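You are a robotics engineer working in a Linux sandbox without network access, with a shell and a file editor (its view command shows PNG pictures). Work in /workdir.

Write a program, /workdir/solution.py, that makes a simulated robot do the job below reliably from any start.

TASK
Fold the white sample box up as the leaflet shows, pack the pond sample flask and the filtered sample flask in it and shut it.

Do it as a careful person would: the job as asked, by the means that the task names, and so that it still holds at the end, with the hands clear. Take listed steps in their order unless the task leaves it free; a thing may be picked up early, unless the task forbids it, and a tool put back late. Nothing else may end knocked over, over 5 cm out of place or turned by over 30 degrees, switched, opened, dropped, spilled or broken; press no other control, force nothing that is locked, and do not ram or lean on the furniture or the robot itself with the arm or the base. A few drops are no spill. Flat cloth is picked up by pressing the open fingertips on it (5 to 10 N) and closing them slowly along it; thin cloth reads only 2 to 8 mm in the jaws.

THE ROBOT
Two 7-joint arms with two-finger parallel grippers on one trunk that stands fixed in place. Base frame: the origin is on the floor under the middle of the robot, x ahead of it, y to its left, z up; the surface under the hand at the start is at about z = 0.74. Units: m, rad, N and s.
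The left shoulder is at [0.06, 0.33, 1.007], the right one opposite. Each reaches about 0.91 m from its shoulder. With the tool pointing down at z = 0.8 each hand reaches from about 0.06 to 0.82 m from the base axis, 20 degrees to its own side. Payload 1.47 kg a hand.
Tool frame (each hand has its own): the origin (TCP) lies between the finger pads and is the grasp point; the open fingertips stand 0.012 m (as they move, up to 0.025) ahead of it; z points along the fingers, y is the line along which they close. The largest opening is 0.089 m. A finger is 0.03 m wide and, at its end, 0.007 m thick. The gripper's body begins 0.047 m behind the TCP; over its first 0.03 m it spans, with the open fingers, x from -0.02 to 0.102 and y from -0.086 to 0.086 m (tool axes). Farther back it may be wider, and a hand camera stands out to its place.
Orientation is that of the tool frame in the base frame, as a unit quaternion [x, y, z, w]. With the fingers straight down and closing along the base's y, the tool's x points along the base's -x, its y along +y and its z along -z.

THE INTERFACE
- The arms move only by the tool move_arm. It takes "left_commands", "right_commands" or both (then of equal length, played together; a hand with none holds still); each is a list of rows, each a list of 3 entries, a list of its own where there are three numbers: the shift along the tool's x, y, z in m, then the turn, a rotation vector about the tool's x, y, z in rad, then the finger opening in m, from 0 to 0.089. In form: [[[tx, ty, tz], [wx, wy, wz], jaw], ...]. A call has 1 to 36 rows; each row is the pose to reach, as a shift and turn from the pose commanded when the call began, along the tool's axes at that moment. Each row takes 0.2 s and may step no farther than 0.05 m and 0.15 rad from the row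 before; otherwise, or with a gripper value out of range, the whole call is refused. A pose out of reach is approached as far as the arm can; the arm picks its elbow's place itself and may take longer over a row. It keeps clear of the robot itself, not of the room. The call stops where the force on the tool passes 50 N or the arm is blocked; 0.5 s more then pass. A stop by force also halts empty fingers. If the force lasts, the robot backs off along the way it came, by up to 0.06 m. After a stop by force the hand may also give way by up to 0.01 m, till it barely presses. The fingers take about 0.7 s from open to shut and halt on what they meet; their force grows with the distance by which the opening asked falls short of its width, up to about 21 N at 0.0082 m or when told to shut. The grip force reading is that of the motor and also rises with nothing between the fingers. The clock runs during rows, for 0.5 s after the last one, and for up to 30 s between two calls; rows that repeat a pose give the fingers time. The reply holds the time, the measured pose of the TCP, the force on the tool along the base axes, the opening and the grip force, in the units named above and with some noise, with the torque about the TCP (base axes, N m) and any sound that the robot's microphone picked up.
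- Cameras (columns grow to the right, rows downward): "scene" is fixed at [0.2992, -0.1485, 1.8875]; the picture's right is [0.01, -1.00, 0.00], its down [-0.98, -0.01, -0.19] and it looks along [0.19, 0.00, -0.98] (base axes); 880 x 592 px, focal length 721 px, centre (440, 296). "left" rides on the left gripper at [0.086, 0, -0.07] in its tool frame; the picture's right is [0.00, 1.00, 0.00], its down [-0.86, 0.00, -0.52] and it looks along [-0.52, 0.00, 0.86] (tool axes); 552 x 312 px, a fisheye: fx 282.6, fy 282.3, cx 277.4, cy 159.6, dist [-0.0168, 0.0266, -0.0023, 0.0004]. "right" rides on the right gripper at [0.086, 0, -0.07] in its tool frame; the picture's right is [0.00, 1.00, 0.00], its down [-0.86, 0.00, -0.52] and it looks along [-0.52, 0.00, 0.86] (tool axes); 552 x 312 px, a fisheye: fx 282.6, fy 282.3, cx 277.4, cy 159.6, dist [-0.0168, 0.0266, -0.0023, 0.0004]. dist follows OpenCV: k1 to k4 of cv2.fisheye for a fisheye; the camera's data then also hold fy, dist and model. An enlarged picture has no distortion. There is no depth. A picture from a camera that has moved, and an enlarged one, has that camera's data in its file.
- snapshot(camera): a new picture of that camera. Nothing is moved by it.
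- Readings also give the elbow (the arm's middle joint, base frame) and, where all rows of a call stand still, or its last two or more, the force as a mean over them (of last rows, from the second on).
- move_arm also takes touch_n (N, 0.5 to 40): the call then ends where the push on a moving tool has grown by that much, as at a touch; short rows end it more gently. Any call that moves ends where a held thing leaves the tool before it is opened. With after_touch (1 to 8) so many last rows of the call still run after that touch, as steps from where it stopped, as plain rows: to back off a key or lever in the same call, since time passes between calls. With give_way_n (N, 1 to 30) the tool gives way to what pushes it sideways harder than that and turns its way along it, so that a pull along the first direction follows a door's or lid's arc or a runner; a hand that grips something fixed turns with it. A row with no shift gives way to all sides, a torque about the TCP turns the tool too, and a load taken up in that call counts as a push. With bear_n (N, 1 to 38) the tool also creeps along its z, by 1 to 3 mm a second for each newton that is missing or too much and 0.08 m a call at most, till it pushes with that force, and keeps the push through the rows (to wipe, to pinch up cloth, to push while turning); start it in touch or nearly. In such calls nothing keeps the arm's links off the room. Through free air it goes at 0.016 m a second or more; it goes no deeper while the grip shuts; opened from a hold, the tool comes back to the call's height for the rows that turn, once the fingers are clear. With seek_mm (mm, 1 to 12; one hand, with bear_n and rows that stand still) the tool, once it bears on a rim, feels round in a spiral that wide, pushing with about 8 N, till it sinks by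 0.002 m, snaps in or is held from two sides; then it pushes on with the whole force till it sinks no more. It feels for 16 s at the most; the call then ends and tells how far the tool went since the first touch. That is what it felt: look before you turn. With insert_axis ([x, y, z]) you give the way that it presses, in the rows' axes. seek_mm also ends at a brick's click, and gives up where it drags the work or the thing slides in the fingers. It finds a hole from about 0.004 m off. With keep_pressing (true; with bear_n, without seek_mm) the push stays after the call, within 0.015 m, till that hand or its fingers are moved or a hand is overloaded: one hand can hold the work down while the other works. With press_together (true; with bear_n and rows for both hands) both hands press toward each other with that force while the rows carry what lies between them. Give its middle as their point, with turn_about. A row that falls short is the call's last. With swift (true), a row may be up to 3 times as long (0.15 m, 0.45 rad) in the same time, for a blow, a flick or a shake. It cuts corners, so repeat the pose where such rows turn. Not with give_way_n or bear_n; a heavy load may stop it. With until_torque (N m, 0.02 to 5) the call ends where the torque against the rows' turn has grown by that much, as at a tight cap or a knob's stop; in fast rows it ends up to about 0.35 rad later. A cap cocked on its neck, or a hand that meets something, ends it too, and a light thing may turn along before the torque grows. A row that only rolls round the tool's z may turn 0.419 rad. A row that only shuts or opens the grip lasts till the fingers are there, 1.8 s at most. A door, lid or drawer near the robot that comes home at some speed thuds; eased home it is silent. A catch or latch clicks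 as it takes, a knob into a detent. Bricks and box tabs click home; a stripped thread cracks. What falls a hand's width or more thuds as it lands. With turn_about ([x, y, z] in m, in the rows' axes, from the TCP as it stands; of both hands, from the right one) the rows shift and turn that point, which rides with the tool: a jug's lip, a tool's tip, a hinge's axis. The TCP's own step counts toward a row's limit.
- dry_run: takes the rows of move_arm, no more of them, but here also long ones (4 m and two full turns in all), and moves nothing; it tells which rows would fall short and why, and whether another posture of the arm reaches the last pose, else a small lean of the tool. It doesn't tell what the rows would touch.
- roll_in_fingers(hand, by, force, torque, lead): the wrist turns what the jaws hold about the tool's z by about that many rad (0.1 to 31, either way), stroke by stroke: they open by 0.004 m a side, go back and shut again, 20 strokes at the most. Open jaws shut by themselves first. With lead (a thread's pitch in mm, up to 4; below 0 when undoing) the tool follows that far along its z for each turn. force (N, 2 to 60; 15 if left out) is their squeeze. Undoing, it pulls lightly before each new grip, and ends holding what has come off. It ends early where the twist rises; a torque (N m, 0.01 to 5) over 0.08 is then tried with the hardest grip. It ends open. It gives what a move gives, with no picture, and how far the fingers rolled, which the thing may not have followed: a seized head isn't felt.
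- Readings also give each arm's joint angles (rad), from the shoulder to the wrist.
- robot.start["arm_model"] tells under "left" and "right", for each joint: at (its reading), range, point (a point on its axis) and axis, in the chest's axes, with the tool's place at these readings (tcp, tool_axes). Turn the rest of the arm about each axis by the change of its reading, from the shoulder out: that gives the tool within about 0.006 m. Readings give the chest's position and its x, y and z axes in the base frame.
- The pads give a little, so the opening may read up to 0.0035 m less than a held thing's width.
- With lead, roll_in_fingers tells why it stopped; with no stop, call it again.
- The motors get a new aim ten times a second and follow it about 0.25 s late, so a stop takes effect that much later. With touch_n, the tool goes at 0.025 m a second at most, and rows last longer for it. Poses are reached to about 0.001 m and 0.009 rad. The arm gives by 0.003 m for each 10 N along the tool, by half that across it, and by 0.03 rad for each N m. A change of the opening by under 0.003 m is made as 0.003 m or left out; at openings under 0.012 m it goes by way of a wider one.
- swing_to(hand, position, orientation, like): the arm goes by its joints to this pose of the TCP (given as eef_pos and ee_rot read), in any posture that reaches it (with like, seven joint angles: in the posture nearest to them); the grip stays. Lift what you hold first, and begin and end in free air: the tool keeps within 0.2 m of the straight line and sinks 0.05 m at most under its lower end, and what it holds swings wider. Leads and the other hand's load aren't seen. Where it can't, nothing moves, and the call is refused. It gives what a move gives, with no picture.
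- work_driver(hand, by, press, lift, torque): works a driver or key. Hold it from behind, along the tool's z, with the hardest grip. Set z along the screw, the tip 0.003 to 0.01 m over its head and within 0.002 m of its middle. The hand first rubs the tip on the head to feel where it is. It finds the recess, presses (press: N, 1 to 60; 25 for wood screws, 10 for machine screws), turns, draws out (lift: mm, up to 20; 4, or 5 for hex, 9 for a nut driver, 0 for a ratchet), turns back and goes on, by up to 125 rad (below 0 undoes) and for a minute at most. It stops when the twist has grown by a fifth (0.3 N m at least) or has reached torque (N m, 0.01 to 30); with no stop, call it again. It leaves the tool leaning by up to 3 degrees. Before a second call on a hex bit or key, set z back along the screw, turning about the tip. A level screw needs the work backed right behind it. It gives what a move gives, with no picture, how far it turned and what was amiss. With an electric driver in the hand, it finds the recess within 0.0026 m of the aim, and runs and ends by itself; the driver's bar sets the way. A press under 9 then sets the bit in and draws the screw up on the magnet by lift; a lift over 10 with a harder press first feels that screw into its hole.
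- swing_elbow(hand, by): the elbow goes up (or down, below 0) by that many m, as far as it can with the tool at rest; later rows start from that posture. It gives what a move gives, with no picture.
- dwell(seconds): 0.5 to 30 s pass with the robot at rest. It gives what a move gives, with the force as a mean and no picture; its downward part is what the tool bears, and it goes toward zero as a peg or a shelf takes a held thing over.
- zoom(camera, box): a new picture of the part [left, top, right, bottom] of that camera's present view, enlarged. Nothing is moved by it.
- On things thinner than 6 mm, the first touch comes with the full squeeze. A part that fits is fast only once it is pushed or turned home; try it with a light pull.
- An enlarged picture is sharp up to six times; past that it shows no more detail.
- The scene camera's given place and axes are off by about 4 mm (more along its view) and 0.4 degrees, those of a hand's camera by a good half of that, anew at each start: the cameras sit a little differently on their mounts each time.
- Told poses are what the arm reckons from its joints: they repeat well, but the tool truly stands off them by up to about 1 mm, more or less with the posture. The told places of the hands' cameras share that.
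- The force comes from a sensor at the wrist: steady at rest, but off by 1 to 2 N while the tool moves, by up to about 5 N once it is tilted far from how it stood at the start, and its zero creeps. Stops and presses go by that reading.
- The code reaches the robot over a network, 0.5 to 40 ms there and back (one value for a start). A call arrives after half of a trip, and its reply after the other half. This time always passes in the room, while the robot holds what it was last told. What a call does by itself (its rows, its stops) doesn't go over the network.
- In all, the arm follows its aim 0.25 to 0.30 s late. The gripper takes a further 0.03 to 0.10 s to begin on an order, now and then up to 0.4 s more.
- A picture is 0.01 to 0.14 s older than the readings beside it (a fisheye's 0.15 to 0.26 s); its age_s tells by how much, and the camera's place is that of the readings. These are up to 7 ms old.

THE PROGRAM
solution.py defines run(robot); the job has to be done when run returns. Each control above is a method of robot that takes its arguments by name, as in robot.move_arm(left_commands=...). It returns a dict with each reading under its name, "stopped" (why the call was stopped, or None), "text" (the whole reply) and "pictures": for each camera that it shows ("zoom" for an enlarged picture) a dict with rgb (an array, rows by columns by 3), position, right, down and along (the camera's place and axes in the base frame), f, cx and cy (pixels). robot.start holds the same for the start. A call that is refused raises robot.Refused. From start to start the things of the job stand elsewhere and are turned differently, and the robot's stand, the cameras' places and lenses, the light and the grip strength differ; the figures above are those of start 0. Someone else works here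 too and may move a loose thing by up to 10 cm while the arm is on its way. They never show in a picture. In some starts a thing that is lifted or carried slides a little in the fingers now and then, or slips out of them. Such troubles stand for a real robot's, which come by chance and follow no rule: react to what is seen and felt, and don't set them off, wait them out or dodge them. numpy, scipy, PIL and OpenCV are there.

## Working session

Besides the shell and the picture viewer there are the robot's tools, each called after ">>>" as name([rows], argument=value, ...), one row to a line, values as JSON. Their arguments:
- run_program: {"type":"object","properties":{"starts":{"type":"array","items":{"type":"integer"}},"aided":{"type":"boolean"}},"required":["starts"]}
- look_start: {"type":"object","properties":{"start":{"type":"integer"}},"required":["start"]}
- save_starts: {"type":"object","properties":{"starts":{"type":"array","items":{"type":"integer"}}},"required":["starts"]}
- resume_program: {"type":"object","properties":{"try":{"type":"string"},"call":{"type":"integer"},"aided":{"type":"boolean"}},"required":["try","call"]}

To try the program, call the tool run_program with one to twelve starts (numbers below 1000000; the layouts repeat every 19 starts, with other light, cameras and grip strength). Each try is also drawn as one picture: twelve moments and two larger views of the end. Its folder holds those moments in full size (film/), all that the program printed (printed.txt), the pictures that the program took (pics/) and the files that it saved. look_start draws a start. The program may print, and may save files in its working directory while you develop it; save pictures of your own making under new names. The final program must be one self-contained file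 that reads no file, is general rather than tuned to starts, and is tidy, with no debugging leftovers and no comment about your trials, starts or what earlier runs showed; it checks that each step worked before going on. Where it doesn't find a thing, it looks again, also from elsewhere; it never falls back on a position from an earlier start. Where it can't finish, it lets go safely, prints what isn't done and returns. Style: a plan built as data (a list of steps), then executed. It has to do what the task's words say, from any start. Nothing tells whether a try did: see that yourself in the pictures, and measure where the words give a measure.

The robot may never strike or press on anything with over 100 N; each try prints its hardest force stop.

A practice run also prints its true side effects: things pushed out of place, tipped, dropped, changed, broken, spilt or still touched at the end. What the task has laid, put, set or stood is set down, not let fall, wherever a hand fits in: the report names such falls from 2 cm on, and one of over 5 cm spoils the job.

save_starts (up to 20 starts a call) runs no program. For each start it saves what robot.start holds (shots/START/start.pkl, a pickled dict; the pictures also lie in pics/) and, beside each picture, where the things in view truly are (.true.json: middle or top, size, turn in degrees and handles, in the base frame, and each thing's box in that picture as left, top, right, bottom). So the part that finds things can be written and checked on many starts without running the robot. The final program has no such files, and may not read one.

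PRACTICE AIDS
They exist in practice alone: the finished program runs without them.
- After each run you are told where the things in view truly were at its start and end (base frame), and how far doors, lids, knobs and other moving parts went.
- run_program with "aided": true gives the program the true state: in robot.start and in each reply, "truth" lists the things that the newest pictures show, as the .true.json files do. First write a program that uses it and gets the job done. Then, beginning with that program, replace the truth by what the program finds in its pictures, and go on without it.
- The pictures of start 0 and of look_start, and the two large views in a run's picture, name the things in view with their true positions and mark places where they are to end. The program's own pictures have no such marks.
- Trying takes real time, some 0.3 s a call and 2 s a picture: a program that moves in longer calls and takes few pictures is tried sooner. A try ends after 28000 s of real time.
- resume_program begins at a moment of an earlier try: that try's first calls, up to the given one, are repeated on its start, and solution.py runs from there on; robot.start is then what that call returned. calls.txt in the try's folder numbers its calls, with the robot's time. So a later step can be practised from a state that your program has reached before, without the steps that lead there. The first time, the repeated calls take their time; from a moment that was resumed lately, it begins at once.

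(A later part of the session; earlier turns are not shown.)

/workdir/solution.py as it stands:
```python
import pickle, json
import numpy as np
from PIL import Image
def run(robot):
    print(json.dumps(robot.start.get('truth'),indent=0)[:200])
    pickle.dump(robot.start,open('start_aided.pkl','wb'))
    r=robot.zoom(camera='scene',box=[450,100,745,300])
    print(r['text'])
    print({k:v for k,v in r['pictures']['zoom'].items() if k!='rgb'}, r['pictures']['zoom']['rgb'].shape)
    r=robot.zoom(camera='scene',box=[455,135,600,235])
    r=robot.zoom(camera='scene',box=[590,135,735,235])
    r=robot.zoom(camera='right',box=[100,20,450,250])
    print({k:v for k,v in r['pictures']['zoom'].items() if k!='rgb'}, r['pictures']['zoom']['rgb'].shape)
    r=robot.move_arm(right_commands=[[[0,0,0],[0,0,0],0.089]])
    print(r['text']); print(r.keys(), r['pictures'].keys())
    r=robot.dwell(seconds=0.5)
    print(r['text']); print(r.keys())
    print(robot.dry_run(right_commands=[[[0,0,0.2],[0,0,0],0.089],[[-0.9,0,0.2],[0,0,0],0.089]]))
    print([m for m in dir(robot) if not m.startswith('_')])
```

View /workdir/runs/002_start10/pics/001_zoom.png

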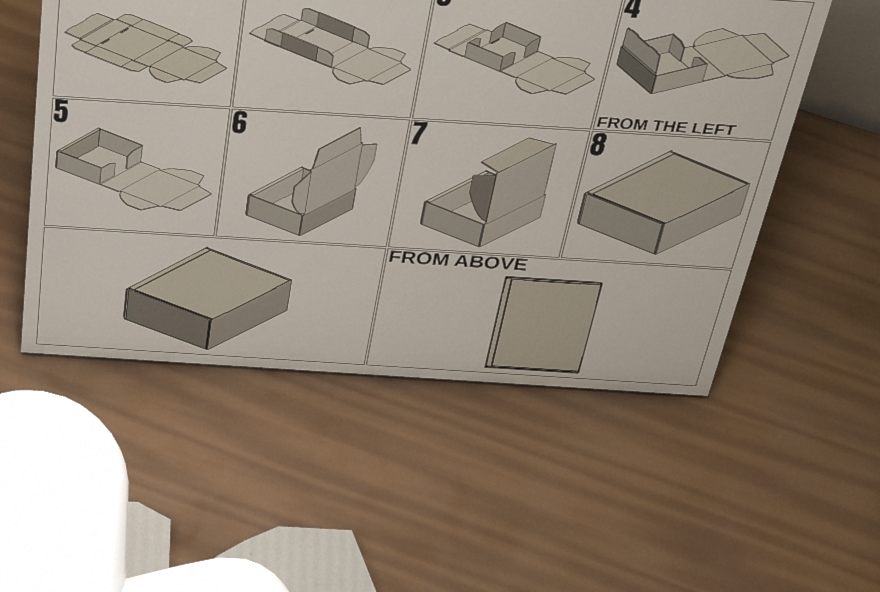

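View /workdir/runs/002_start10/film.png

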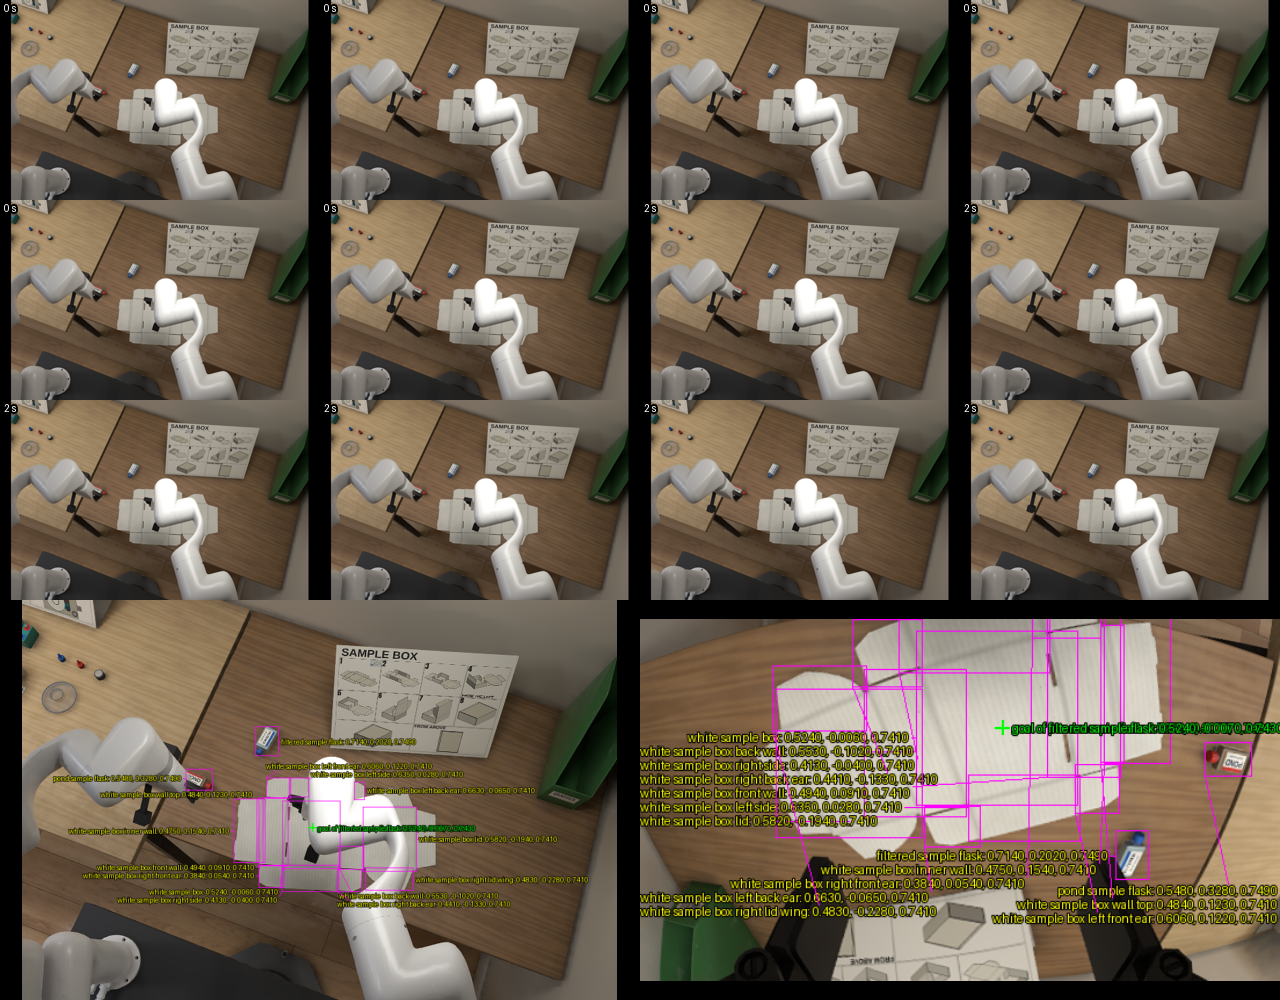

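```bash
mkdir -p /workdir/dev; cd /workdir; cat > dev/base.py <<'E'
import numpy as np, pickle, json, time
import cv2
from scipy.spatial.transform import Rotation as Rot
np.set_printoptions(precision=4,suppress=True,linewidth=200)
HANDS=('left','right')
def unit(v):
    v=np.asarray(v,float); return v/np.linalg.norm(v)
def frame(z,x=None,y=None):
    z=unit(z)
    if x is not None:
        y=unit(np.cross(z,x)); x=np.cross(y,z)
    else:
        x=unit(np.cross(y,z)); y=np.cross(z,x)
    return np.c_[x,y,z]
def Rz(a): return Rot.from_rotvec([0,0,a]).as_matrix()
def rot(axis,deg): return Rot.from_rotvec(unit(axis)*np.radians(deg)).as_matrix()
class Bot:
    def __init__(s,robot):
        s.r=robot; s.last=robot.start; s.jaw={h:min(0.089,max(0,s.last[h+'_finger_gap'])) for h in HANDS}
        for h in HANDS:
            if s.jaw[h]<0.002: s.jaw[h]=0
    def pose(s,h):
        return np.array(s.last[h+'_eef_pos'],float),Rot.from_quat(s.last[h+'_ee_rot']).as_matrix()
    def force(s,h): return np.array(s.last.get(h+'_mean force',s.last[h+'_wrist_force']))
    def take(s,r):
        if 'left_eef_pos' in r: s.last=r
        if r.get('stopped'): print('   stopped:',r['stopped'])
        return r
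    def go(s,left=None,right=None,step=0.04,turn=0.14,**kw):
        ways={h:w for h,w in (('left',left),('right',right)) if w is not None}
        n=max(len(w) for w in ways.values())
        cur={h:(*s.pose(h),s.jaw[h]) for h in ways}
        rows={h:[] for h in ways}
        for i in range(n):
            nxt={}
            for h,w in ways.items():
                t=w[min(i,len(w)-1)]
                nxt[h]=tuple(cur[h][k] if k>=len(t) or t[k] is None else t[k] for k in range(3))
            m=1
            for h in ways:
                m=max(m,int(np.ceil(np.linalg.norm(nxt[h][0]-cur[h][0])/step)),int(np.ceil(Rot.from_matrix(cur[h][1].T@nxt[h][1]).magnitude()/turn)))
            for h in ways:
                rv=Rot.from_matrix(cur[h][1].T@nxt[h][1]).as_rotvec()
                for k in range(1,m+1):
                    rows[h].append((cur[h][0]+(nxt[h][0]-cur[h][0])*k/m,cur[h][1]@Rot.from_rotvec(rv*k/m).as_matrix(),nxt[h][2]))
            cur=nxt
        N=len(next(iter(rows.values())))
        base={h:s.pose(h) for h in ways}
        for a in range(0,N,36):
            cmd={}
            for h in ways:
                p0,R0=base[h]
                cmd[h+'_commands']=[[(R0.T@(p-p0)).tolist(),Rot.from_matrix(R0.T@R).as_rotvec().tolist(),float(j)] for p,R,j in rows[h][a:a+36]]
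                base[h]=rows[h][a:a+36][-1][:2]; s.jaw[h]=rows[h][a:a+36][-1][2]
            r=s.take(s.r.move_arm(**cmd,**kw))
            if r['stopped']: break
        return r
    def swing(s,h,p,R,like=None):
        kw={} if like is None else {'like':list(like)}
        return s.take(s.r.swing_to(hand=h,position=list(map(float,p)),orientation=Rot.from_matrix(R).as_quat().tolist(),**kw))
def truth(r): return {t['name'].replace('white sample box','box').replace('box ',''):t for t in r.get('truth',[])}
SHORT={'right side':'RS','left side':'LS','right front ear':'RFE','left front ear':'LFE','right back ear':'RBE','left back ear':'LBE','front wall':'FW','wall top':'WT','inner wall':'IW','back wall':'BW','lid':'LID','lid flap':'FL','right lid wing':'RW','left lid wing':'LW'}
def angles(r):
    t=truth(r); b=t.get('box')
    return ' '.join(f"{v}={t[k]['now']:.0f}" for k,v in SHORT.items() if k in t and abs(t[k]['now'])>=1)+(f" box={b['centre']} {b['yaw']} t{b['tilt']}" if b else '')
def boxpose(r):
    t=truth(r); c=np.array(t['box']['centre'],float); c[2]=0.74
    num=0j
    for k,m in {'right side':.116,'left side':-.116,'back wall':.101j,'front wall':-.101j,'lid':.197j,'inner wall':-.1665j,'lid flap':.289j}.items():
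        if k in t and abs(t[k]['now'])<1 and t[k]['centre'][2]<0.745: num+=complex(*(np.array(t[k]['centre'][:2])-c[:2]))*np.conj(m)
    a=np.angle(num) if abs(num)>0 else np.radians(t['box']['yaw'])
    return c,Rz(a)
def project(pic,P):
    d=np.asarray(P,float)-pic['position']; x,y,z=d@pic['right'],d@pic['down'],d@pic['along']
    if pic.get('model')=='fisheye':
        r=np.hypot(x,y)+1e-9; t=np.arctan2(r,z); k=pic['dist']; td=t*(1+k[0]*t**2+k[1]*t**4+k[2]*t**6+k[3]*t**8)
        return np.stack([pic['cx']+pic['f']*td*x/r,pic['cy']+pic['fy']*td*y/r],-1)
    return np.stack([pic['cx']+pic['f']*x/z,pic['cy']+pic['f']*y/z],-1)
def zoomat(b,P,half=0.2,cam='scene'):
    pic=b.r.start['pictures']['scene'] if 'scene' in b.r.start.get('pictures',{}) else None
    if pic is None:
        if not hasattr(b,'scene'): b.scene=b.r.snapshot(camera='scene')['pictures']['scene']
        pic=b.scene
    u,v=project(pic,P); w=half*pic['f']/np.linalg.norm(np.array(P)-pic['position']); hh=w*592/880
    u=np.clip(u,w,880-w); v=np.clip(v,hh,592-hh)
    return b.r.zoom(camera='scene',box=[int(u-w),int(v-hh),int(u+w),int(v+hh)])
E
cat > dev/e1.py <<'E'
def run(robot):
    b=Bot(robot); c,B=boxpose(robot.start)
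    D=frame([0,0,-1],x=[-1,0,0])
    b.go(left=[(np.array([.35,.45,1.05]),D)],right=[(np.array([.3,-.55,1.05]),D)])
    r=zoomat(b,c+B@[0,.06,0],0.29)
    print(angles(r))
    pickle.dump((r['pictures']['zoom'],c,B),open('top.pkl','wb'))
    # gripper shape: hold the right hand level, seen from above
    for R,j in ((frame([0,1,0],x=[0,0,1]),0.089),(frame([0,1,0],x=[0,0,1]),0.04),(frame([0,1,0],x=[0,0,1]),0.0),(frame([0,1,0],x=[-1,0,0]),0.0)):
        p=np.array([.45,0.05,1.0])
        if j==0.089: b.swing('right',p,R)
        b.go(right=[(p,R,j)]); b.go(right=[(p,R,j)]*4)
        r=zoomat(b,p+[0,-.1,0],0.19)
        print(b.pose('right')[0],b.last['right_joint angles'],b.last['right_finger_gap'])
        pickle.dump((r['pictures']['zoom'],*b.pose('right')),open(f'grip_{j}_{int(R[2,0]>.5)}.pkl','wb'))
E
cat dev/base.py dev/e1.py > solution.py
```

```text
(no output)
```

>>> run_program(starts=[17], aided=true)

```text
start 17: the program ran to its end; ended at 19 s after 15 calls; force stops 0; side effects: none; picture: runs/003_start17/film.png
truly, at the start (base frame, m): white sample box middle [0.529, -0.062, 0.741], turned -172.0 degrees; pond sample flask middle [0.551, 0.222, 0.749], turned -119.0 degrees; white sample box inside top [0.529, -0.063, 0.743], turned -172.0 degrees; filtered sample flask middle [0.663, 0.162, 0.749], turned -19.0 degrees; white sample box right back ear middle [0.427, -0.174, 0.741], turned to 0.0 degrees (shut 90.0, open 0.0); white sample box right side middle [0.414, -0.078, 0.741], turned to -0.0 degrees (shut 90.0, open 0.0); white sample box back wall middle [0.543, -0.162, 0.741], turned to -0.0 degrees (shut 90.0, open 0.0); white sample box right lid wing middle [0.453, -0.275, 0.741], turned to 0.0 degrees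 (shut 90.0, open 0.0); white sample box right front ear middle [0.401, 0.019, 0.741], turned to -0.0 degrees (shut 90.0, open 0.0); white sample box lid middle [0.556, -0.257, 0.741], turned to -0.0 degrees (shut 90.0, open 0.0); white sample box front wall middle [0.515, 0.039, 0.741], turned to -0.0 degrees (shut 90.0, open 0.0); white sample box left back ear middle [0.657, -0.143, 0.741], turned to 0.0 degrees (shut 90.0, open 0.0); white sample box wall top middle [0.511, 0.071, 0.741], turned to -0.0 degrees (shut 90.0, open 0.0); white sample box left side middle [0.644, -0.046, 0.741], turned to -0.0 degrees (shut 90.0, open 0.0); white sample box left lid wing middle [0.659, -0.246, 0.741], turned to 0.0 degrees (shut 90.0, open 0.0); white sample box lid flap middle [0.568, -0.348, 0.741], turned to -0.0 degrees (shut 90.0, open 0.0)
truly, at the end (base frame, m): white sample box middle [0.529, -0.062, 0.741], turned -172.0 degrees; pond sample flask middle [0.551, 0.222, 0.749], turned -119.0 degrees; white sample box inside top [0.529, -0.063, 0.743], turned -172.0 degrees; filtered sample flask middle [0.663, 0.162, 0.749], turned -19.0 degrees; white sample box right front ear middle [0.401, 0.019, 0.741], turned to -0.0 degrees (shut 90.0, open 0.0); white sample box wall top middle [0.511, 0.071, 0.741], turned to -0.0 degrees (shut 90.0, open 0.0); white sample box front wall middle [0.515, 0.039, 0.741], turned to -0.0 degrees (shut 90.0, open 0.0); white sample box inner wall middle [0.506, 0.103, 0.741], turned to -0.0 degrees (shut 90.0, open 0.0); white sample box right side middle [0.414, -0.078, 0.741], turned to -0.0 degrees (shut 90.0, open 0.0); white sample box left front ear middle [0.63, 0.051, 0.741], turned to -0.0 degrees (shut 90.0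, open 0.0); white sample box left side middle [0.644, -0.046, 0.741], turned to -0.0 degrees (shut 90.0, open 0.0); white sample box right back ear middle [0.427, -0.174, 0.741], turned to 0.0 degrees (shut 90.0, open 0.0); white sample box back wall middle [0.543, -0.162, 0.741], turned to -0.0 degrees (shut 90.0, open 0.0); white sample box left back ear middle [0.657, -0.143, 0.741], turned to 0.0 degrees (shut 90.0, open 0.0); white sample box right lid wing middle [0.453, -0.275, 0.741], turned to 0.0 degrees (shut 90.0, open 0.0); white sample box lid middle [0.556, -0.257, 0.741], turned to -0.0 degrees (shut 90.0, open 0.0)
truly, parts that move: white sample box right back ear turns from 90 (shut) to 0 (open) degrees: 0 at the start, 0 to 0 on the way, 0 at the end; white sample box right side turns from 90 (shut) to 0 (open) degrees: -0 at the start, -0 to -0 on the way, -0 at the end; white sample box back wall turns from 90 (shut) to 0 (open) degrees: -0 at the start, -0 to -0 on the way, -0 at the end; white sample box right lid wing turns from 90 (shut) to 0 (open) degrees: 0 at the start, 0 to 0 on the way, 0 at the end; white sample box right front ear turns from 90 (shut) to 0 (open) degrees: -0 at the start, -0 to -0 on the way, -0 at the end; white sample box lid turns from 90 (shut) to 0 (open) degrees: -0 at the start, -0 to -0 on the way, -0 at the end; white sample box front wall turns from 90 (shut) to 0 (open) degrees: -0 at the start, -0 to -0 on the way, -0 at the end; white sample box left back ear turns from 90 (shut) to 0 (open) degrees: 0 at the start, 0 to 0 on the way, 0 at the end
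 box=[0.529, -0.062, 0.741] -172.0 t0
[0.4488 0.0505 0.999 ] [2.22, -1.216, -1.534, 2.337, 1.138, 0.284, -2.443] 0.0888
[0.4507 0.0505 1.0003] [2.22, -1.222, -1.529, 2.335, 1.147, 0.272, -2.447] 0.0404
[0.4497 0.0497 1.0005] [2.215, -1.211, -1.532, 2.337, 1.131, 0.29, -2.44] 0.0
[0.4499 0.0497 1.0005] [2.208, -1.616, -1.611, 2.445, -0.18, 0.052, -3.025] 0.0
```

```bash
cd /workdir; cat > dev/v1.py <<'E'
exec(open('dev/base.py').read())
d='runs/003_start17/'
pic,c,B=pickle.load(open(d+'top.pkl','rb'))
S=2500
Y,X=np.meshgrid(np.arange(-.22,.34,1/S),np.arange(-.16,.16,1/S))
P=c+np.stack([X,Y,0*X+.003],-1)@B.T
uv=project(pic,P).astype(np.float32)
im=cv2.remap(pic['rgb'],uv[...,0],uv[...,1],cv2.INTER_CUBIC)[...,::-1].copy()
for y in np.arange(-.2,.33,.05): cv2.line(im,(int((y+.22)*S),0),(int((y+.22)*S),12),(0,0,255)); cv2.putText(im,'%.2f'%y,(int((y+.22)*S)-15,25),0,.4,(0,255,255))
for x in np.arange(-.15,.16,.05): cv2.line(im,(0,int((x+.16)*S)),(12,int((x+.16)*S)),(0,0,255)); cv2.putText(im,'%.2f'%x,(12,int((x+.16)*S)),0,.4,(0,255,255))
cv2.imwrite('a.png',im)
outs=[]
for n,ax in (('0.089_1',1),('0.04_1',1),('0.0_1',1),('0.0_0',0)):
    pic,p,R=pickle.load(open(d+f'grip_{n}.pkl','rb'))
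    S=2500
    Z,A=np.meshgrid(np.arange(-.24,.04,1/S),np.arange(-.1,.11,1/S))
    Q=np.zeros(Z.shape+(3,)); Q[...,2]=Z; Q[...,ax]=A
    uv=project(pic,p+Q@R.T).astype(np.float32)
    im=cv2.remap(pic['rgb'],uv[...,0],uv[...,1],cv2.INTER_CUBIC)[...,::-1].copy()
    im=(255*(im/255.)**.6).astype(np.uint8)
    for z in np.arange(-.24,.04,.02): cv2.line(im,(int((z+.24)*S),0),(int((z+.24)*S),600),(0,0,255) if abs(z)<1e-6 else (255,160,0),1)
    for a in np.arange(-.1,.11,.02): cv2.line(im,(0,int((a+.1)*S)),(700,int((a+.1)*S)),(0,0,255) if abs(a)<1e-6 else (255,160,0),1)
    outs.append(im)
cv2.imwrite('b.png',np.vstack([np.hstack(outs[:2]),np.hstack(outs[2:])]))
E
python3 dev/v1.py
```

```text
(no output)
```

View /workdir/a.png

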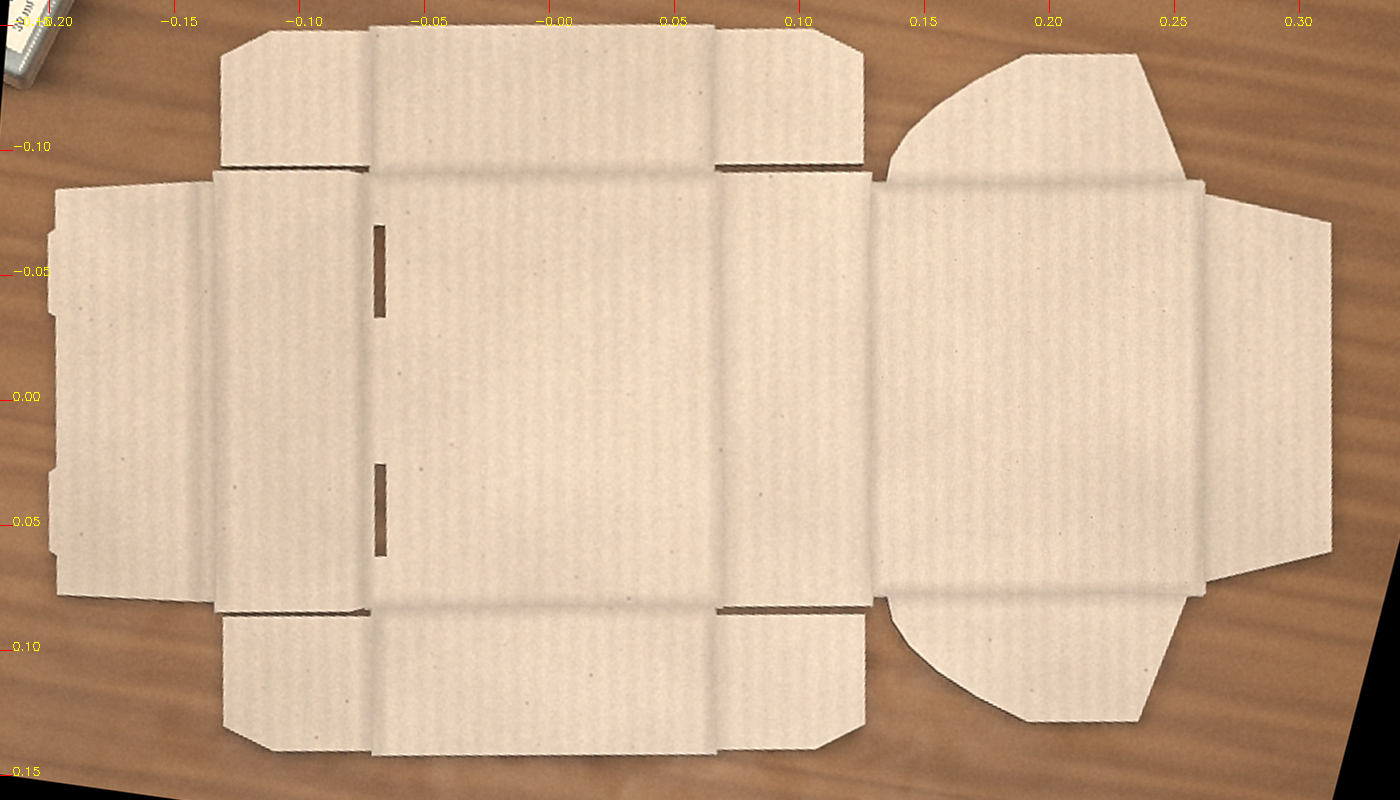

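View /workdir/b.png

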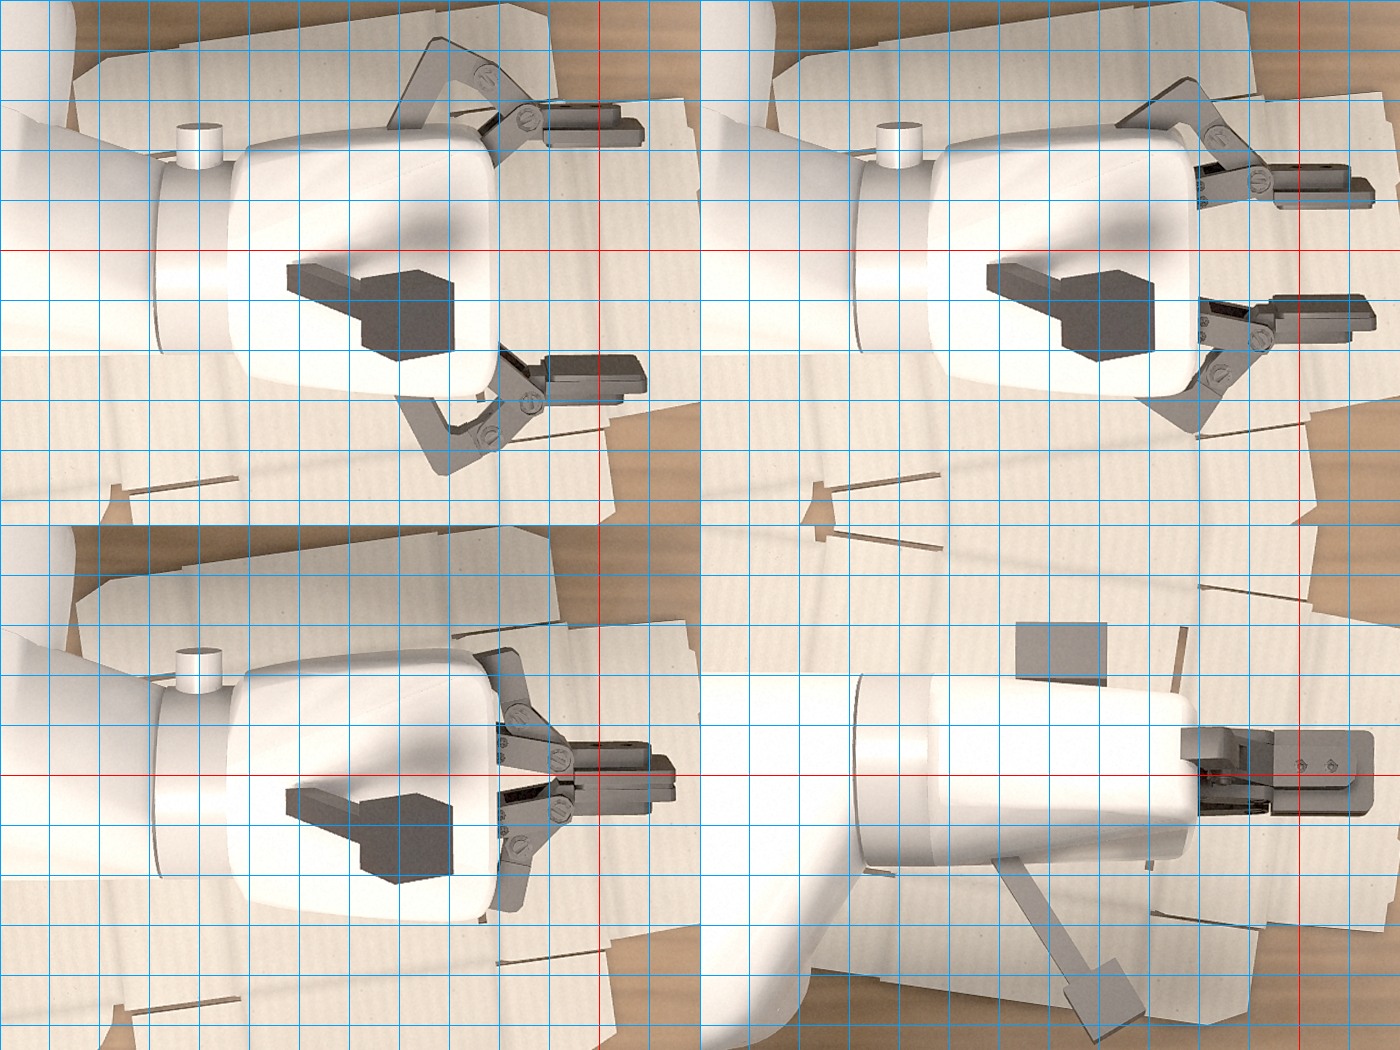

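```bash
cd /workdir; cat > dev/e2.py <<'E'
def tip(P,R,y=0,x=0,z=0.025): return np.asarray(P)-R@[x,y,z]
def run(robot):
    b=Bot(robot); c,B=boxpose(robot.start)
    W=lambda x,y,z: c+B@[x,y,z]
    up=np.array([0,0,1.])
    # left hand holds the floor, leaning to its own side
    RL=frame(B@[0.15,0.45,-1],x=B@[1,0,0])
    pl=tip(W(-.04,-.045,.003),RL)
    # right hand: closed, upright, closing line across the side's edge
    RR=frame(B@[-0.1,-0.25*0,-1],x=B@[0,1,0])
    e=W(.146,.03,0)
    pr=tip(e+B@[.012,0,0],RR,y=0)+B@[.007,0,0]
    b.go(left=[(pl+.15*up,RL,0),(pl+.02*up,RL,0)],right=[(pr+.15*up,RR,0),(pr+.015*up,RR,0)])
    print(b.pose('left')[0]-pl,b.pose('right')[0]-pr)
    b.go(left=[(pl-.01*up,RL,0)],touch_n=12,step=.004); print('L',b.pose('left')[0]-pl,b.force('left'))
    b.go(right=[(pr-.01*up,RR,0)],touch_n=3,step=.003); print('R',b.pose('right')[0]-pr,b.force('right'))
    p=b.pose('right')[0]+.0008*up
    b.go(right=[(p,RR)]*3); print('R',b.pose('right')[0]-pr,b.force('right'),b.force('left'))
    b.go(right=[(p+B@[-.025,0,0],RR)],touch_n=3,step=.002); print('R',B.T@(b.pose('right')[0]-pr),b.force('right'),b.force('left'))
    p0=b.pose('right')[0]
    r=zoomat(b,c,.25); print(angles(r))
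    L=.0595
    def arc(a): return p0+B@[-L*(1-np.cos(np.radians(a))),0,L*np.sin(np.radians(a))]
    def show(tag):
        b.take(robot.dwell(seconds=.5))
        r=robot.snapshot(camera='right'); print(tag,angles(r),B.T@b.force('right'),B.T@b.force('left'))
    for a in (5,10,20,30):
        b.go(right=[(arc(a),RR)],step=.003); show(a)
    z=arc(30)[2]
    for dx in (.02,.03,.04,.05,.06):
        b.go(right=[(np.r_[(p0+B@[-dx,0,0])[:2],z],RR)],step=.004); show(dx)
    b.go(right=[(np.r_[(p0+B@[.01,0,0])[:2],z],RR)],step=.005); show('back')
    for t in (2,10):
        robot.dwell(seconds=t); show(t)
    for dx,dz in ((.075,.005),(.09,.005)):
        b.go(right=[(np.r_[(p0+B@[-dx,0,0])[:2],z+dz],RR)],step=.005); show(dx)
        b.go(right=[(np.r_[(p0+B@[.01,0,0])[:2],z+dz],RR)],step=.005); show('back')
    robot.dwell(seconds=20); show(20)
    zoomat(b,c,.25)
E
cat dev/base.py dev/e2.py > solution.py
```

```text
(no output)
```

>>> run_program(starts=[17], aided=true)

```text
start 17: the program ran to its end; ended at 84 s after 60 calls; force stops 0; side effects: sample box is still touched; picture: runs/004_start17/film.png
truly, at the start (base frame, m): white sample box middle [0.529, -0.062, 0.741], turned -172.0 degrees; pond sample flask middle [0.551, 0.222, 0.749], turned -119.0 degrees; white sample box inside top [0.529, -0.063, 0.743], turned -172.0 degrees; filtered sample flask middle [0.663, 0.162, 0.749], turned -19.0 degrees; white sample box right back ear middle [0.427, -0.174, 0.741], turned to 0.0 degrees (shut 90.0, open 0.0); white sample box right side middle [0.414, -0.078, 0.741], turned to -0.0 degrees (shut 90.0, open 0.0); white sample box back wall middle [0.543, -0.162, 0.741], turned to -0.0 degrees (shut 90.0, open 0.0);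 white sample box right lid wing middle [0.453, -0.275, 0.741], turned to 0.0 degrees (shut 90.0, open 0.0); white sample box right front ear middle [0.401, 0.019, 0.741], turned to -0.0 degrees (shut 90.0, open 0.0); white sample box lid middle [0.556, -0.257, 0.741], turned to -0.0 degrees (shut 90.0, open 0.0); white sample box front wall middle [0.515, 0.039, 0.741], turned to -0.0 degrees (shut 90.0, open 0.0); white sample box left back ear middle [0.657, -0.143, 0.741], turned to 0.0 degrees (shut 90.0, open 0.0); white sample box wall top middle [0.511, 0.071, 0.741], turned to -0.0 degrees (shut 90.0, open 0.0); white sample box left side middle [0.644, -0.046, 0.741], turned to -0.0 degrees (shut 90.0, open 0.0); white sample box left lid wing middle [0.659, -0.246, 0.741], turned to 0.0 degrees (shut 90.0, open 0.0); white sample box lid flap middle [0.568, -0.348, 0.741], turned to -0.0 degrees (shut 90.0, open 0.0)
truly, at the end (base frame, m): white sample box middle [0.529, -0.062, 0.741], turned -172.0 degrees; pond sample flask middle [0.551, 0.222, 0.749], turned -119.0 degrees; white sample box inside top [0.53, -0.064, 0.743], turned -172.0 degrees; filtered sample flask middle [0.663, 0.162, 0.749], turned -19.0 degrees; white sample box front wall middle [0.516, 0.038, 0.741], turned to 0.0 degrees (shut 90.0, open 0.0); white sample box left front ear middle [0.631, 0.05, 0.742], turned to 0.0 degrees (shut 90.0, open 0.0); white sample box wall top middle [0.511, 0.071, 0.742], turned to -0.0 degrees (shut 90.0, open 0.0); white sample box left side middle [0.645, -0.046, 0.742], turned to 0.0 degrees (shut 90.0, open 0.0); white sample box inner wall middle [0.507, 0.103, 0.742], turned to -0.0 degrees (shut 90.0, open 0.0); white sample box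 back wall middle [0.543, -0.162, 0.741], turned to 0.0 degrees (shut 90.0, open 0.0); white sample box right front ear middle [0.401, 0.019, 0.741], turned to 0.0 degrees (shut 90.0, open 0.0); white sample box right side middle [0.414, -0.078, 0.741], turned to -0.0 degrees (shut 90.0, open 0.0); white sample box left back ear middle [0.658, -0.143, 0.742], turned to 0.0 degrees (shut 90.0, open 0.0); white sample box right back ear middle [0.428, -0.175, 0.742], turned to 0.0 degrees (shut 90.0, open 0.0); white sample box lid middle [0.556, -0.257, 0.742], turned to -0.0 degrees (shut 90.0, open 0.0); white sample box left lid wing middle [0.66, -0.247, 0.742], turned to 0.0 degrees (shut 90.0, open 0.0)
truly, parts that move: white sample box right back ear turns from 90 (shut) to 0 (open) degrees: 0 at the start, 0 to 0 on the way, 0 at the end; white sample box right side turns from 90 (shut) to 0 (open) degrees: -0 at the start, -0 to -0 on the way, -0 at the end; white sample box back wall turns from 90 (shut) to 0 (open) degrees: -0 at the start, -0 to -0 on the way, 0 at the end; white sample box right lid wing turns from 90 (shut) to 0 (open) degrees: 0 at the start, 0 to 0 on the way, 0 at the end; white sample box right front ear turns from 90 (shut) to 0 (open) degrees: -0 at the start, -0 to -0 on the way, 0 at the end; white sample box lid turns from 90 (shut) to 0 (open) degrees: -0 at the start, -0 to -0 on the way, -0 at the end; white sample box front wall turns from 90 (shut) to 0 (open) degrees: -0 at the start, -0 to -0 on the way, 0 at the end; white sample box left back ear turns from 90 (shut) to 0 (open) degrees: 0 at the start, 0 to 0 on the way, 0 at the end
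[ 0.0007 -0.0001  0.1517] [ 0.0042 -0.0016  0.155 ]
   stopped: stopped in row 5 (left hand): the force on the tool changed by as much as was asked; the commanded pose now lies on the row's line, as far along as the tool got
L [0.0012 0.0001 0.0029] [ 0.8 -0.7  2.2]
R [-0.0004  0.0006  0.1387] [ 0.2 -0.2  0. ]
R [-0.0015  0.0006  0.1396] [ 0.1 -0.2  0.1] [1.1 0.  2.9]
R [ 0.0013 -0.0014  0.1398] [ 0.2 -0.4  0. ] [1.1 0.  2.8]
 box=[0.529, -0.062, 0.741] -172.0 t0
5  box=[0.529, -0.062, 0.741] -172.0 t0 [-0.3106  0.1639 -0.2   ] [-0.9975  0.0868  2.88  ]
10  box=[0.529, -0.062, 0.741] -172.0 t0 [-0.0742  0.1212 -0.17  ] [-0.9165  0.0151  2.96  ]
20  box=[0.529, -0.062, 0.741] -172.0 t0 [-0.2679  0.4003 -0.19  ] [-0.9011  0.0534  2.94  ]
30  box=[0.529, -0.062, 0.741] -172.0 t0 [-0.0567  0.028  -0.03  ] [-0.8441 -0.0453  3.01  ]
0.02  box=[0.529, -0.062, 0.741] -172.0 t0 [-0.0793  0.0109 -0.09  ] [-0.8738 -0.0412  3.02  ]
0.03  box=[0.529, -0.062, 0.741] -172.0 t0 [ 0.0201  0.2193 -0.07  ] [-0.8355 -0.0566  3.09  ]
0.04  box=[0.529, -0.062, 0.741] -172.0 t0 [-0.1497  0.2326 -0.24  ] [-0.8553 -0.0539  3.09  ]
0.05  box=[0.529, -0.062, 0.741] -172.0 t0 [-0.1302  0.3006 -0.08  ] [-0.8072 -0.0706  3.08  ]
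0.06  box=[0.529, -0.062, 0.741] -172.0 t0 [-0.0984  0.165  -0.02  ] [-0.7747 -0.0549  3.12  ]
back  box=[0.529, -0.062, 0.741] -172.0 t0 [-0.174   0.2763 -0.14  ] [-0.7446 -0.1297  3.13  ]
2  box=[0.529, -0.062, 0.741] -172.0 t0 [-0.133   0.2808 -0.15  ] [-0.7149 -0.1338  3.16  ]
10  box=[0.529, -0.062, 0.741] -172.0 t0 [-0.2457  0.1953 -0.17  ] [-0.6172 -0.1573  3.16  ]
0.075  box=[0.529, -0.062, 0.741] -172.0 t0 [ 0.0912  0.149  -0.28  ] [-0.5807 -0.1119  3.18  ]
back  box=[0.529, -0.062, 0.741] -172.0 t0 [-0.301   0.2332 -0.12  ] [-0.582  -0.1218  3.2   ]
0.09  box=[0.529, -0.062, 0.741] -172.0 t0 [-0.1401  0.0092 -0.43  ] [-0.5411 -0.1173  3.22  ]
back  box=[0.529, -0.062, 0.741] -172.0 t0 [-0.3553  0.059  -0.42  ] [-0.4898 -0.1849  3.28  ]
20  box=[0.529, -0.062, 0.741] -172.0 t0 [-0.453   0.0825 -0.43  ] [-0.4304 -0.1931  3.34  ]
```

View /workdir/runs/004_start17/film.png

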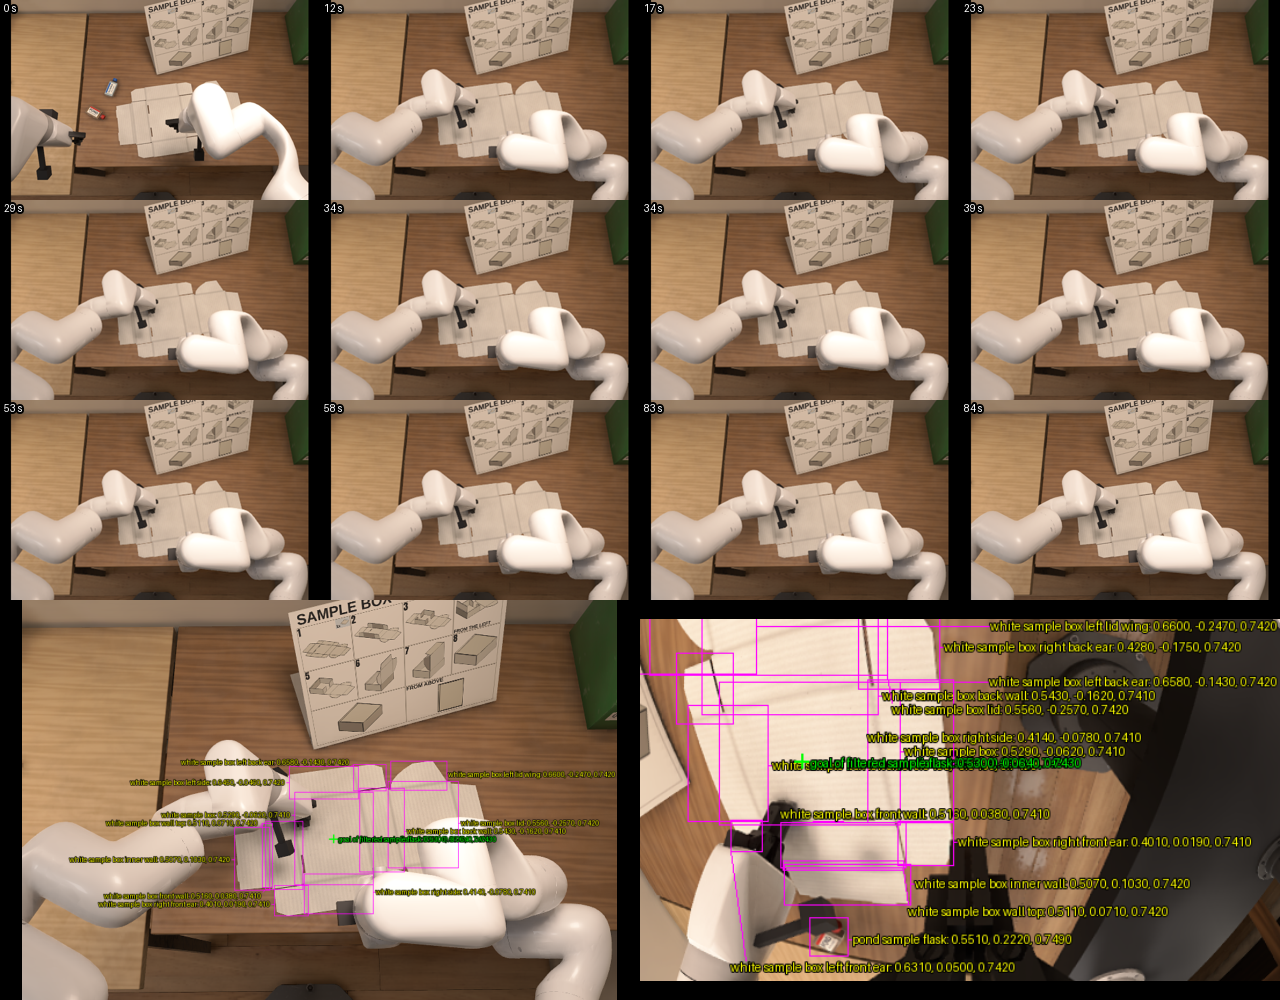

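```bash
cd /workdir; head -8 runs/004_start17/calls.txt; python3 - <<'E'
import pickle,numpy as np
st=pickle.load(open('shots/17/start.pkl','rb'))
print(st['left_joint angles'],st['right_joint angles'])
E
```

```text
1 4.2 s move_arm
2 12.1 s move_arm
3 13.7 s move_arm
4 15.1 s move_arm
5 16.4 s move_arm
6 17.2 s move_arm
7 18.2 s move_arm
8 18.2 s zoom
[0.632, -0.469, -0.297, 2.257, -0.134, 1.339, -2.747] [0.908, -0.166, -0.421, 2.159, -0.072, 1.134, -2.618]
```

```bash
cd /workdir; python3 - <<'E'
s=open('dev/base.py').read()
s=s.replace("""        if r.get('stopped'): print('   stopped:',r['stopped'])
""","""        if r.get('stopped'): print('   stopped:',r['stopped'][:70])
        for k,v in r.items():
            if not (k.startswith(('left_','right_','chest')) or 'joints allow' in k or k in ('stopped','text','time','truth','pictures','arm_model')): print('   note:',k,'=',v)
""")
open('dev/base.py','w').write(s)
s=open('dev/e2.py').read()
s=s.replace("x=B@[0,1,0])","x=B@[0,-1,0])")
s=s.replace("""touch_n=12,step=.004); print('L',b.pose('left')[0]-pl,b.force('left'))""","""touch_n=4,step=.004); print('L',b.pose('left')[0]-pl,b.force('left'))
    b.go(left=[(b.pose('left')[0]-.005*up,RL,0)]); print('L',b.pose('left')[0]-pl,b.force('left'))""")
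open('dev/e2.py','w').write(s)
E
cat dev/base.py dev/e2.py > solution.py
```

```text
(no output)
```

>>> run_program(starts=[17], aided=true)

```text
start 17: the program ran to its end; ended at 95 s after 59 calls; force stops 0; side effects: sample box is still touched; picture: runs/005_start17/film.png
truly, at the start (base frame, m): white sample box middle [0.529, -0.062, 0.741], turned -172.0 degrees; pond sample flask middle [0.551, 0.222, 0.749], turned -119.0 degrees; white sample box inside top [0.529, -0.063, 0.743], turned -172.0 degrees; filtered sample flask middle [0.663, 0.162, 0.749], turned -19.0 degrees; white sample box right back ear middle [0.427, -0.174, 0.741], turned to 0.0 degrees (shut 90.0, open 0.0); white sample box right side middle [0.414, -0.078, 0.741], turned to -0.0 degrees (shut 90.0, open 0.0); white sample box back wall middle [0.543, -0.162, 0.741], turned to -0.0 degrees (shut 90.0, open 0.0); white sample box right lid wing middle [0.453, -0.275, 0.741], turned to 0.0 degrees (shut 90.0, open 0.0); white sample box right front ear middle [0.401, 0.019, 0.741], turned to -0.0 degrees (shut 90.0, open 0.0); white sample box lid middle [0.556, -0.257, 0.741], turned to -0.0 degrees (shut 90.0, open 0.0); white sample box front wall middle [0.515, 0.039, 0.741], turned to -0.0 degrees (shut 90.0, open 0.0); white sample box left back ear middle [0.657, -0.143, 0.741], turned to 0.0 degrees (shut 90.0, open 0.0); white sample box wall top middle [0.511, 0.071, 0.741], turned to -0.0 degrees (shut 90.0, open 0.0); white sample box left side middle [0.644, -0.046, 0.741], turned to -0.0 degrees (shut 90.0, open 0.0); white sample box left lid wing middle [0.659, -0.246, 0.741], turned to 0.0 degrees (shut 90.0, open 0.0); white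 sample box lid flap middle [0.568, -0.348, 0.741], turned to -0.0 degrees (shut 90.0, open 0.0)
truly, at the end (base frame, m): white sample box middle [0.529, -0.062, 0.741], turned -172.0 degrees; pond sample flask middle [0.551, 0.222, 0.749], turned -119.0 degrees; white sample box inside top [0.53, -0.064, 0.743], turned -172.0 degrees; filtered sample flask middle [0.663, 0.162, 0.749], turned -19.0 degrees; white sample box front wall middle [0.516, 0.038, 0.741], turned to 0.0 degrees (shut 90.0, open 0.0); white sample box right side middle [0.414, -0.078, 0.741], turned to -0.0 degrees (shut 90.0, open 0.0); white sample box left front ear middle [0.631, 0.05, 0.741], turned to 0.0 degrees (shut 90.0, open 0.0); white sample box left side middle [0.644, -0.046, 0.741], turned to 0.0 degrees (shut 90.0, open 0.0); white sample box wall top middle [0.511, 0.071, 0.741], turned to -0.0 degrees (shut 90.0, open 0.0); white sample box right back ear middle [0.428, -0.174, 0.741], turned to 0.0 degrees (shut 90.0, open 0.0); white sample box inner wall middle [0.507, 0.103, 0.742], turned to 0.0 degrees (shut 90.0, open 0.0); white sample box right front ear middle [0.401, 0.019, 0.741], turned to 0.0 degrees (shut 90.0, open 0.0); white sample box back wall middle [0.543, -0.162, 0.741], turned to 0.0 degrees (shut 90.0, open 0.0); white sample box left back ear middle [0.657, -0.143, 0.741], turned to 0.0 degrees (shut 90.0, open 0.0); white sample box right lid wing middle [0.453, -0.275, 0.741], turned to -0.0 degrees (shut 90.0, open 0.0); white sample box lid middle [0.556, -0.257, 0.741], turned to -0.0 degrees (shut 90.0, open 0.0)
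truly, parts that move: white sample box right back ear turns from 90 (shut) to 0 (open) degrees: 0 at the start, 0 to 0 on the way, 0 at the end; white sample box right side turns from 90 (shut) to 0 (open) degrees: -0 at the start, -0 to -0 on the way, -0 at the end; white sample box back wall turns from 90 (shut) to 0 (open) degrees: -0 at the start, -0 to -0 on the way, 0 at the end; white sample box right lid wing turns from 90 (shut) to 0 (open) degrees: 0 at the start, 0 to 0 on the way, -0 at the end; white sample box right front ear turns from 90 (shut) to 0 (open) degrees: -0 at the start, -0 to -0 on the way, 0 at the end; white sample box lid turns from 90 (shut) to 0 (open) degrees: -0 at the start, -0 to -0 on the way, -0 at the end; white sample box front wall turns from 90 (shut) to 0 (open) degrees: -0 at the start, -0 to -0 on the way, 0 at the end; white sample box left back ear turns from 90 (shut) to 0 (open) degrees: 0 at the start, 0 to 0 on the way, 0 at the end
 much as was asked; the commanded pose now lies on the row's line, as far along as the tool got
L [ 0.0004 -0.001   0.003 ] [1.  0.3 2. ]
L [ 0.0004 -0.0009  0.0021] [-2.7  0.8  8.1]
   stopped: stopped in row 8 (right hand): the force on the tool changed by as muc
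   note: stopped in row 8 (right hand) = the force on the tool changed by as much as was asked; the commanded pose now lies on the row's line, as far along as the tool got
R [-0.0002 -0.0002 -0.0005] [ 0.3 -0.1  0.2]
R [-0.0003 -0.0004  0.0004] [ 0.13 -0.07  0.22] [-0.14  0.25  2.72]
   stopped: stopped in row 8 (right hand): the force on the tool changed by as muc
   note: stopped in row 8 (right hand) = the force on the tool changed by as much as was asked; the commanded pose now lies on the row's line, as far along as the tool got
R [-0.0106  0.0006  0.    ] [ 0.2 -0.3  0.1] [0.5 0.  1.5]
 box=[0.529, -0.062, 0.741] -172.0 t0
5  box=[0.529, -0.062, 0.741] -172.0 t0 [-0.2033  0.2097  0.16  ] [-0.1553 -0.3218  1.29  ]
10  box=[0.529, -0.062, 0.741] -172.0 t0 [-0.1856  0.3385 -0.11  ] [-0.1235 -0.4574  1.24  ]
20  box=[0.529, -0.062, 0.741] -172.0 t0 [-0.0759  0.182  -0.15  ] [-0.1402 -0.5056  1.25  ]
30  box=[0.529, -0.062, 0.741] -172.0 t0 [-0.0572  0.3914 -0.36  ] [-0.1324 -0.3754  1.25  ]
0.02  box=[0.529, -0.062, 0.741] -172.0 t0 [ 0.1072  0.0458 -0.03  ] [-0.114  -0.3881  1.27  ]
0.03  box=[0.529, -0.062, 0.741] -172.0 t0 [-0.0817  0.2131 -0.05  ] [-0.0576 -0.3454  1.27  ]
0.04  box=[0.529, -0.062, 0.741] -172.0 t0 [-0.1846  0.4191 -0.16  ] [-0.1212 -0.3669  1.27  ]
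0.05  box=[0.529, -0.062, 0.741] -172.0 t0 [-0.167   0.0331 -0.26  ] [-0.1482 -0.343   1.3   ]
0.06  box=[0.529, -0.062, 0.741] -172.0 t0 [-0.1258  0.2596 -0.15  ] [-0.195  -0.3164  1.32  ]
back  box=[0.529, -0.062, 0.741] -172.0 t0 [-0.3348  0.2076 -0.07  ] [-0.2103 -0.3546  1.33  ]
2  box=[0.529, -0.062, 0.741] -172.0 t0 [-0.3034  0.1427 -0.05  ] [-0.213  -0.3744  1.32  ]
10  box=[0.529, -0.062, 0.741] -172.0 t0 [-0.3454  0.0576 -0.11  ] [-0.2076 -0.3348  1.32  ]
0.075  box=[0.529, -0.062, 0.741] -172.0 t0 [-0.1606  0.1533 -0.26  ] [-0.072 -0.303  1.36 ]
back  box=[0.529, -0.062, 0.741] -172.0 t0 [-0.4021  0.0856 -0.38  ] [-0.0634 -0.3143  1.39  ]
0.09  box=[0.529, -0.062, 0.741] -172.0 t0 [-0.2204  0.2322 -0.41  ] [-0.1013 -0.3696  1.43  ]
back  box=[0.529, -0.062, 0.741] -172.0 t0 [-0.1538  0.2029 -0.02  ] [-0.1013 -0.3696  1.44  ]
20  box=[0.529, -0.062, 0.741] -172.0 t0 [-0.1971  0.1079 -0.06  ] [-0.1584 -0.2709  1.44  ]
```

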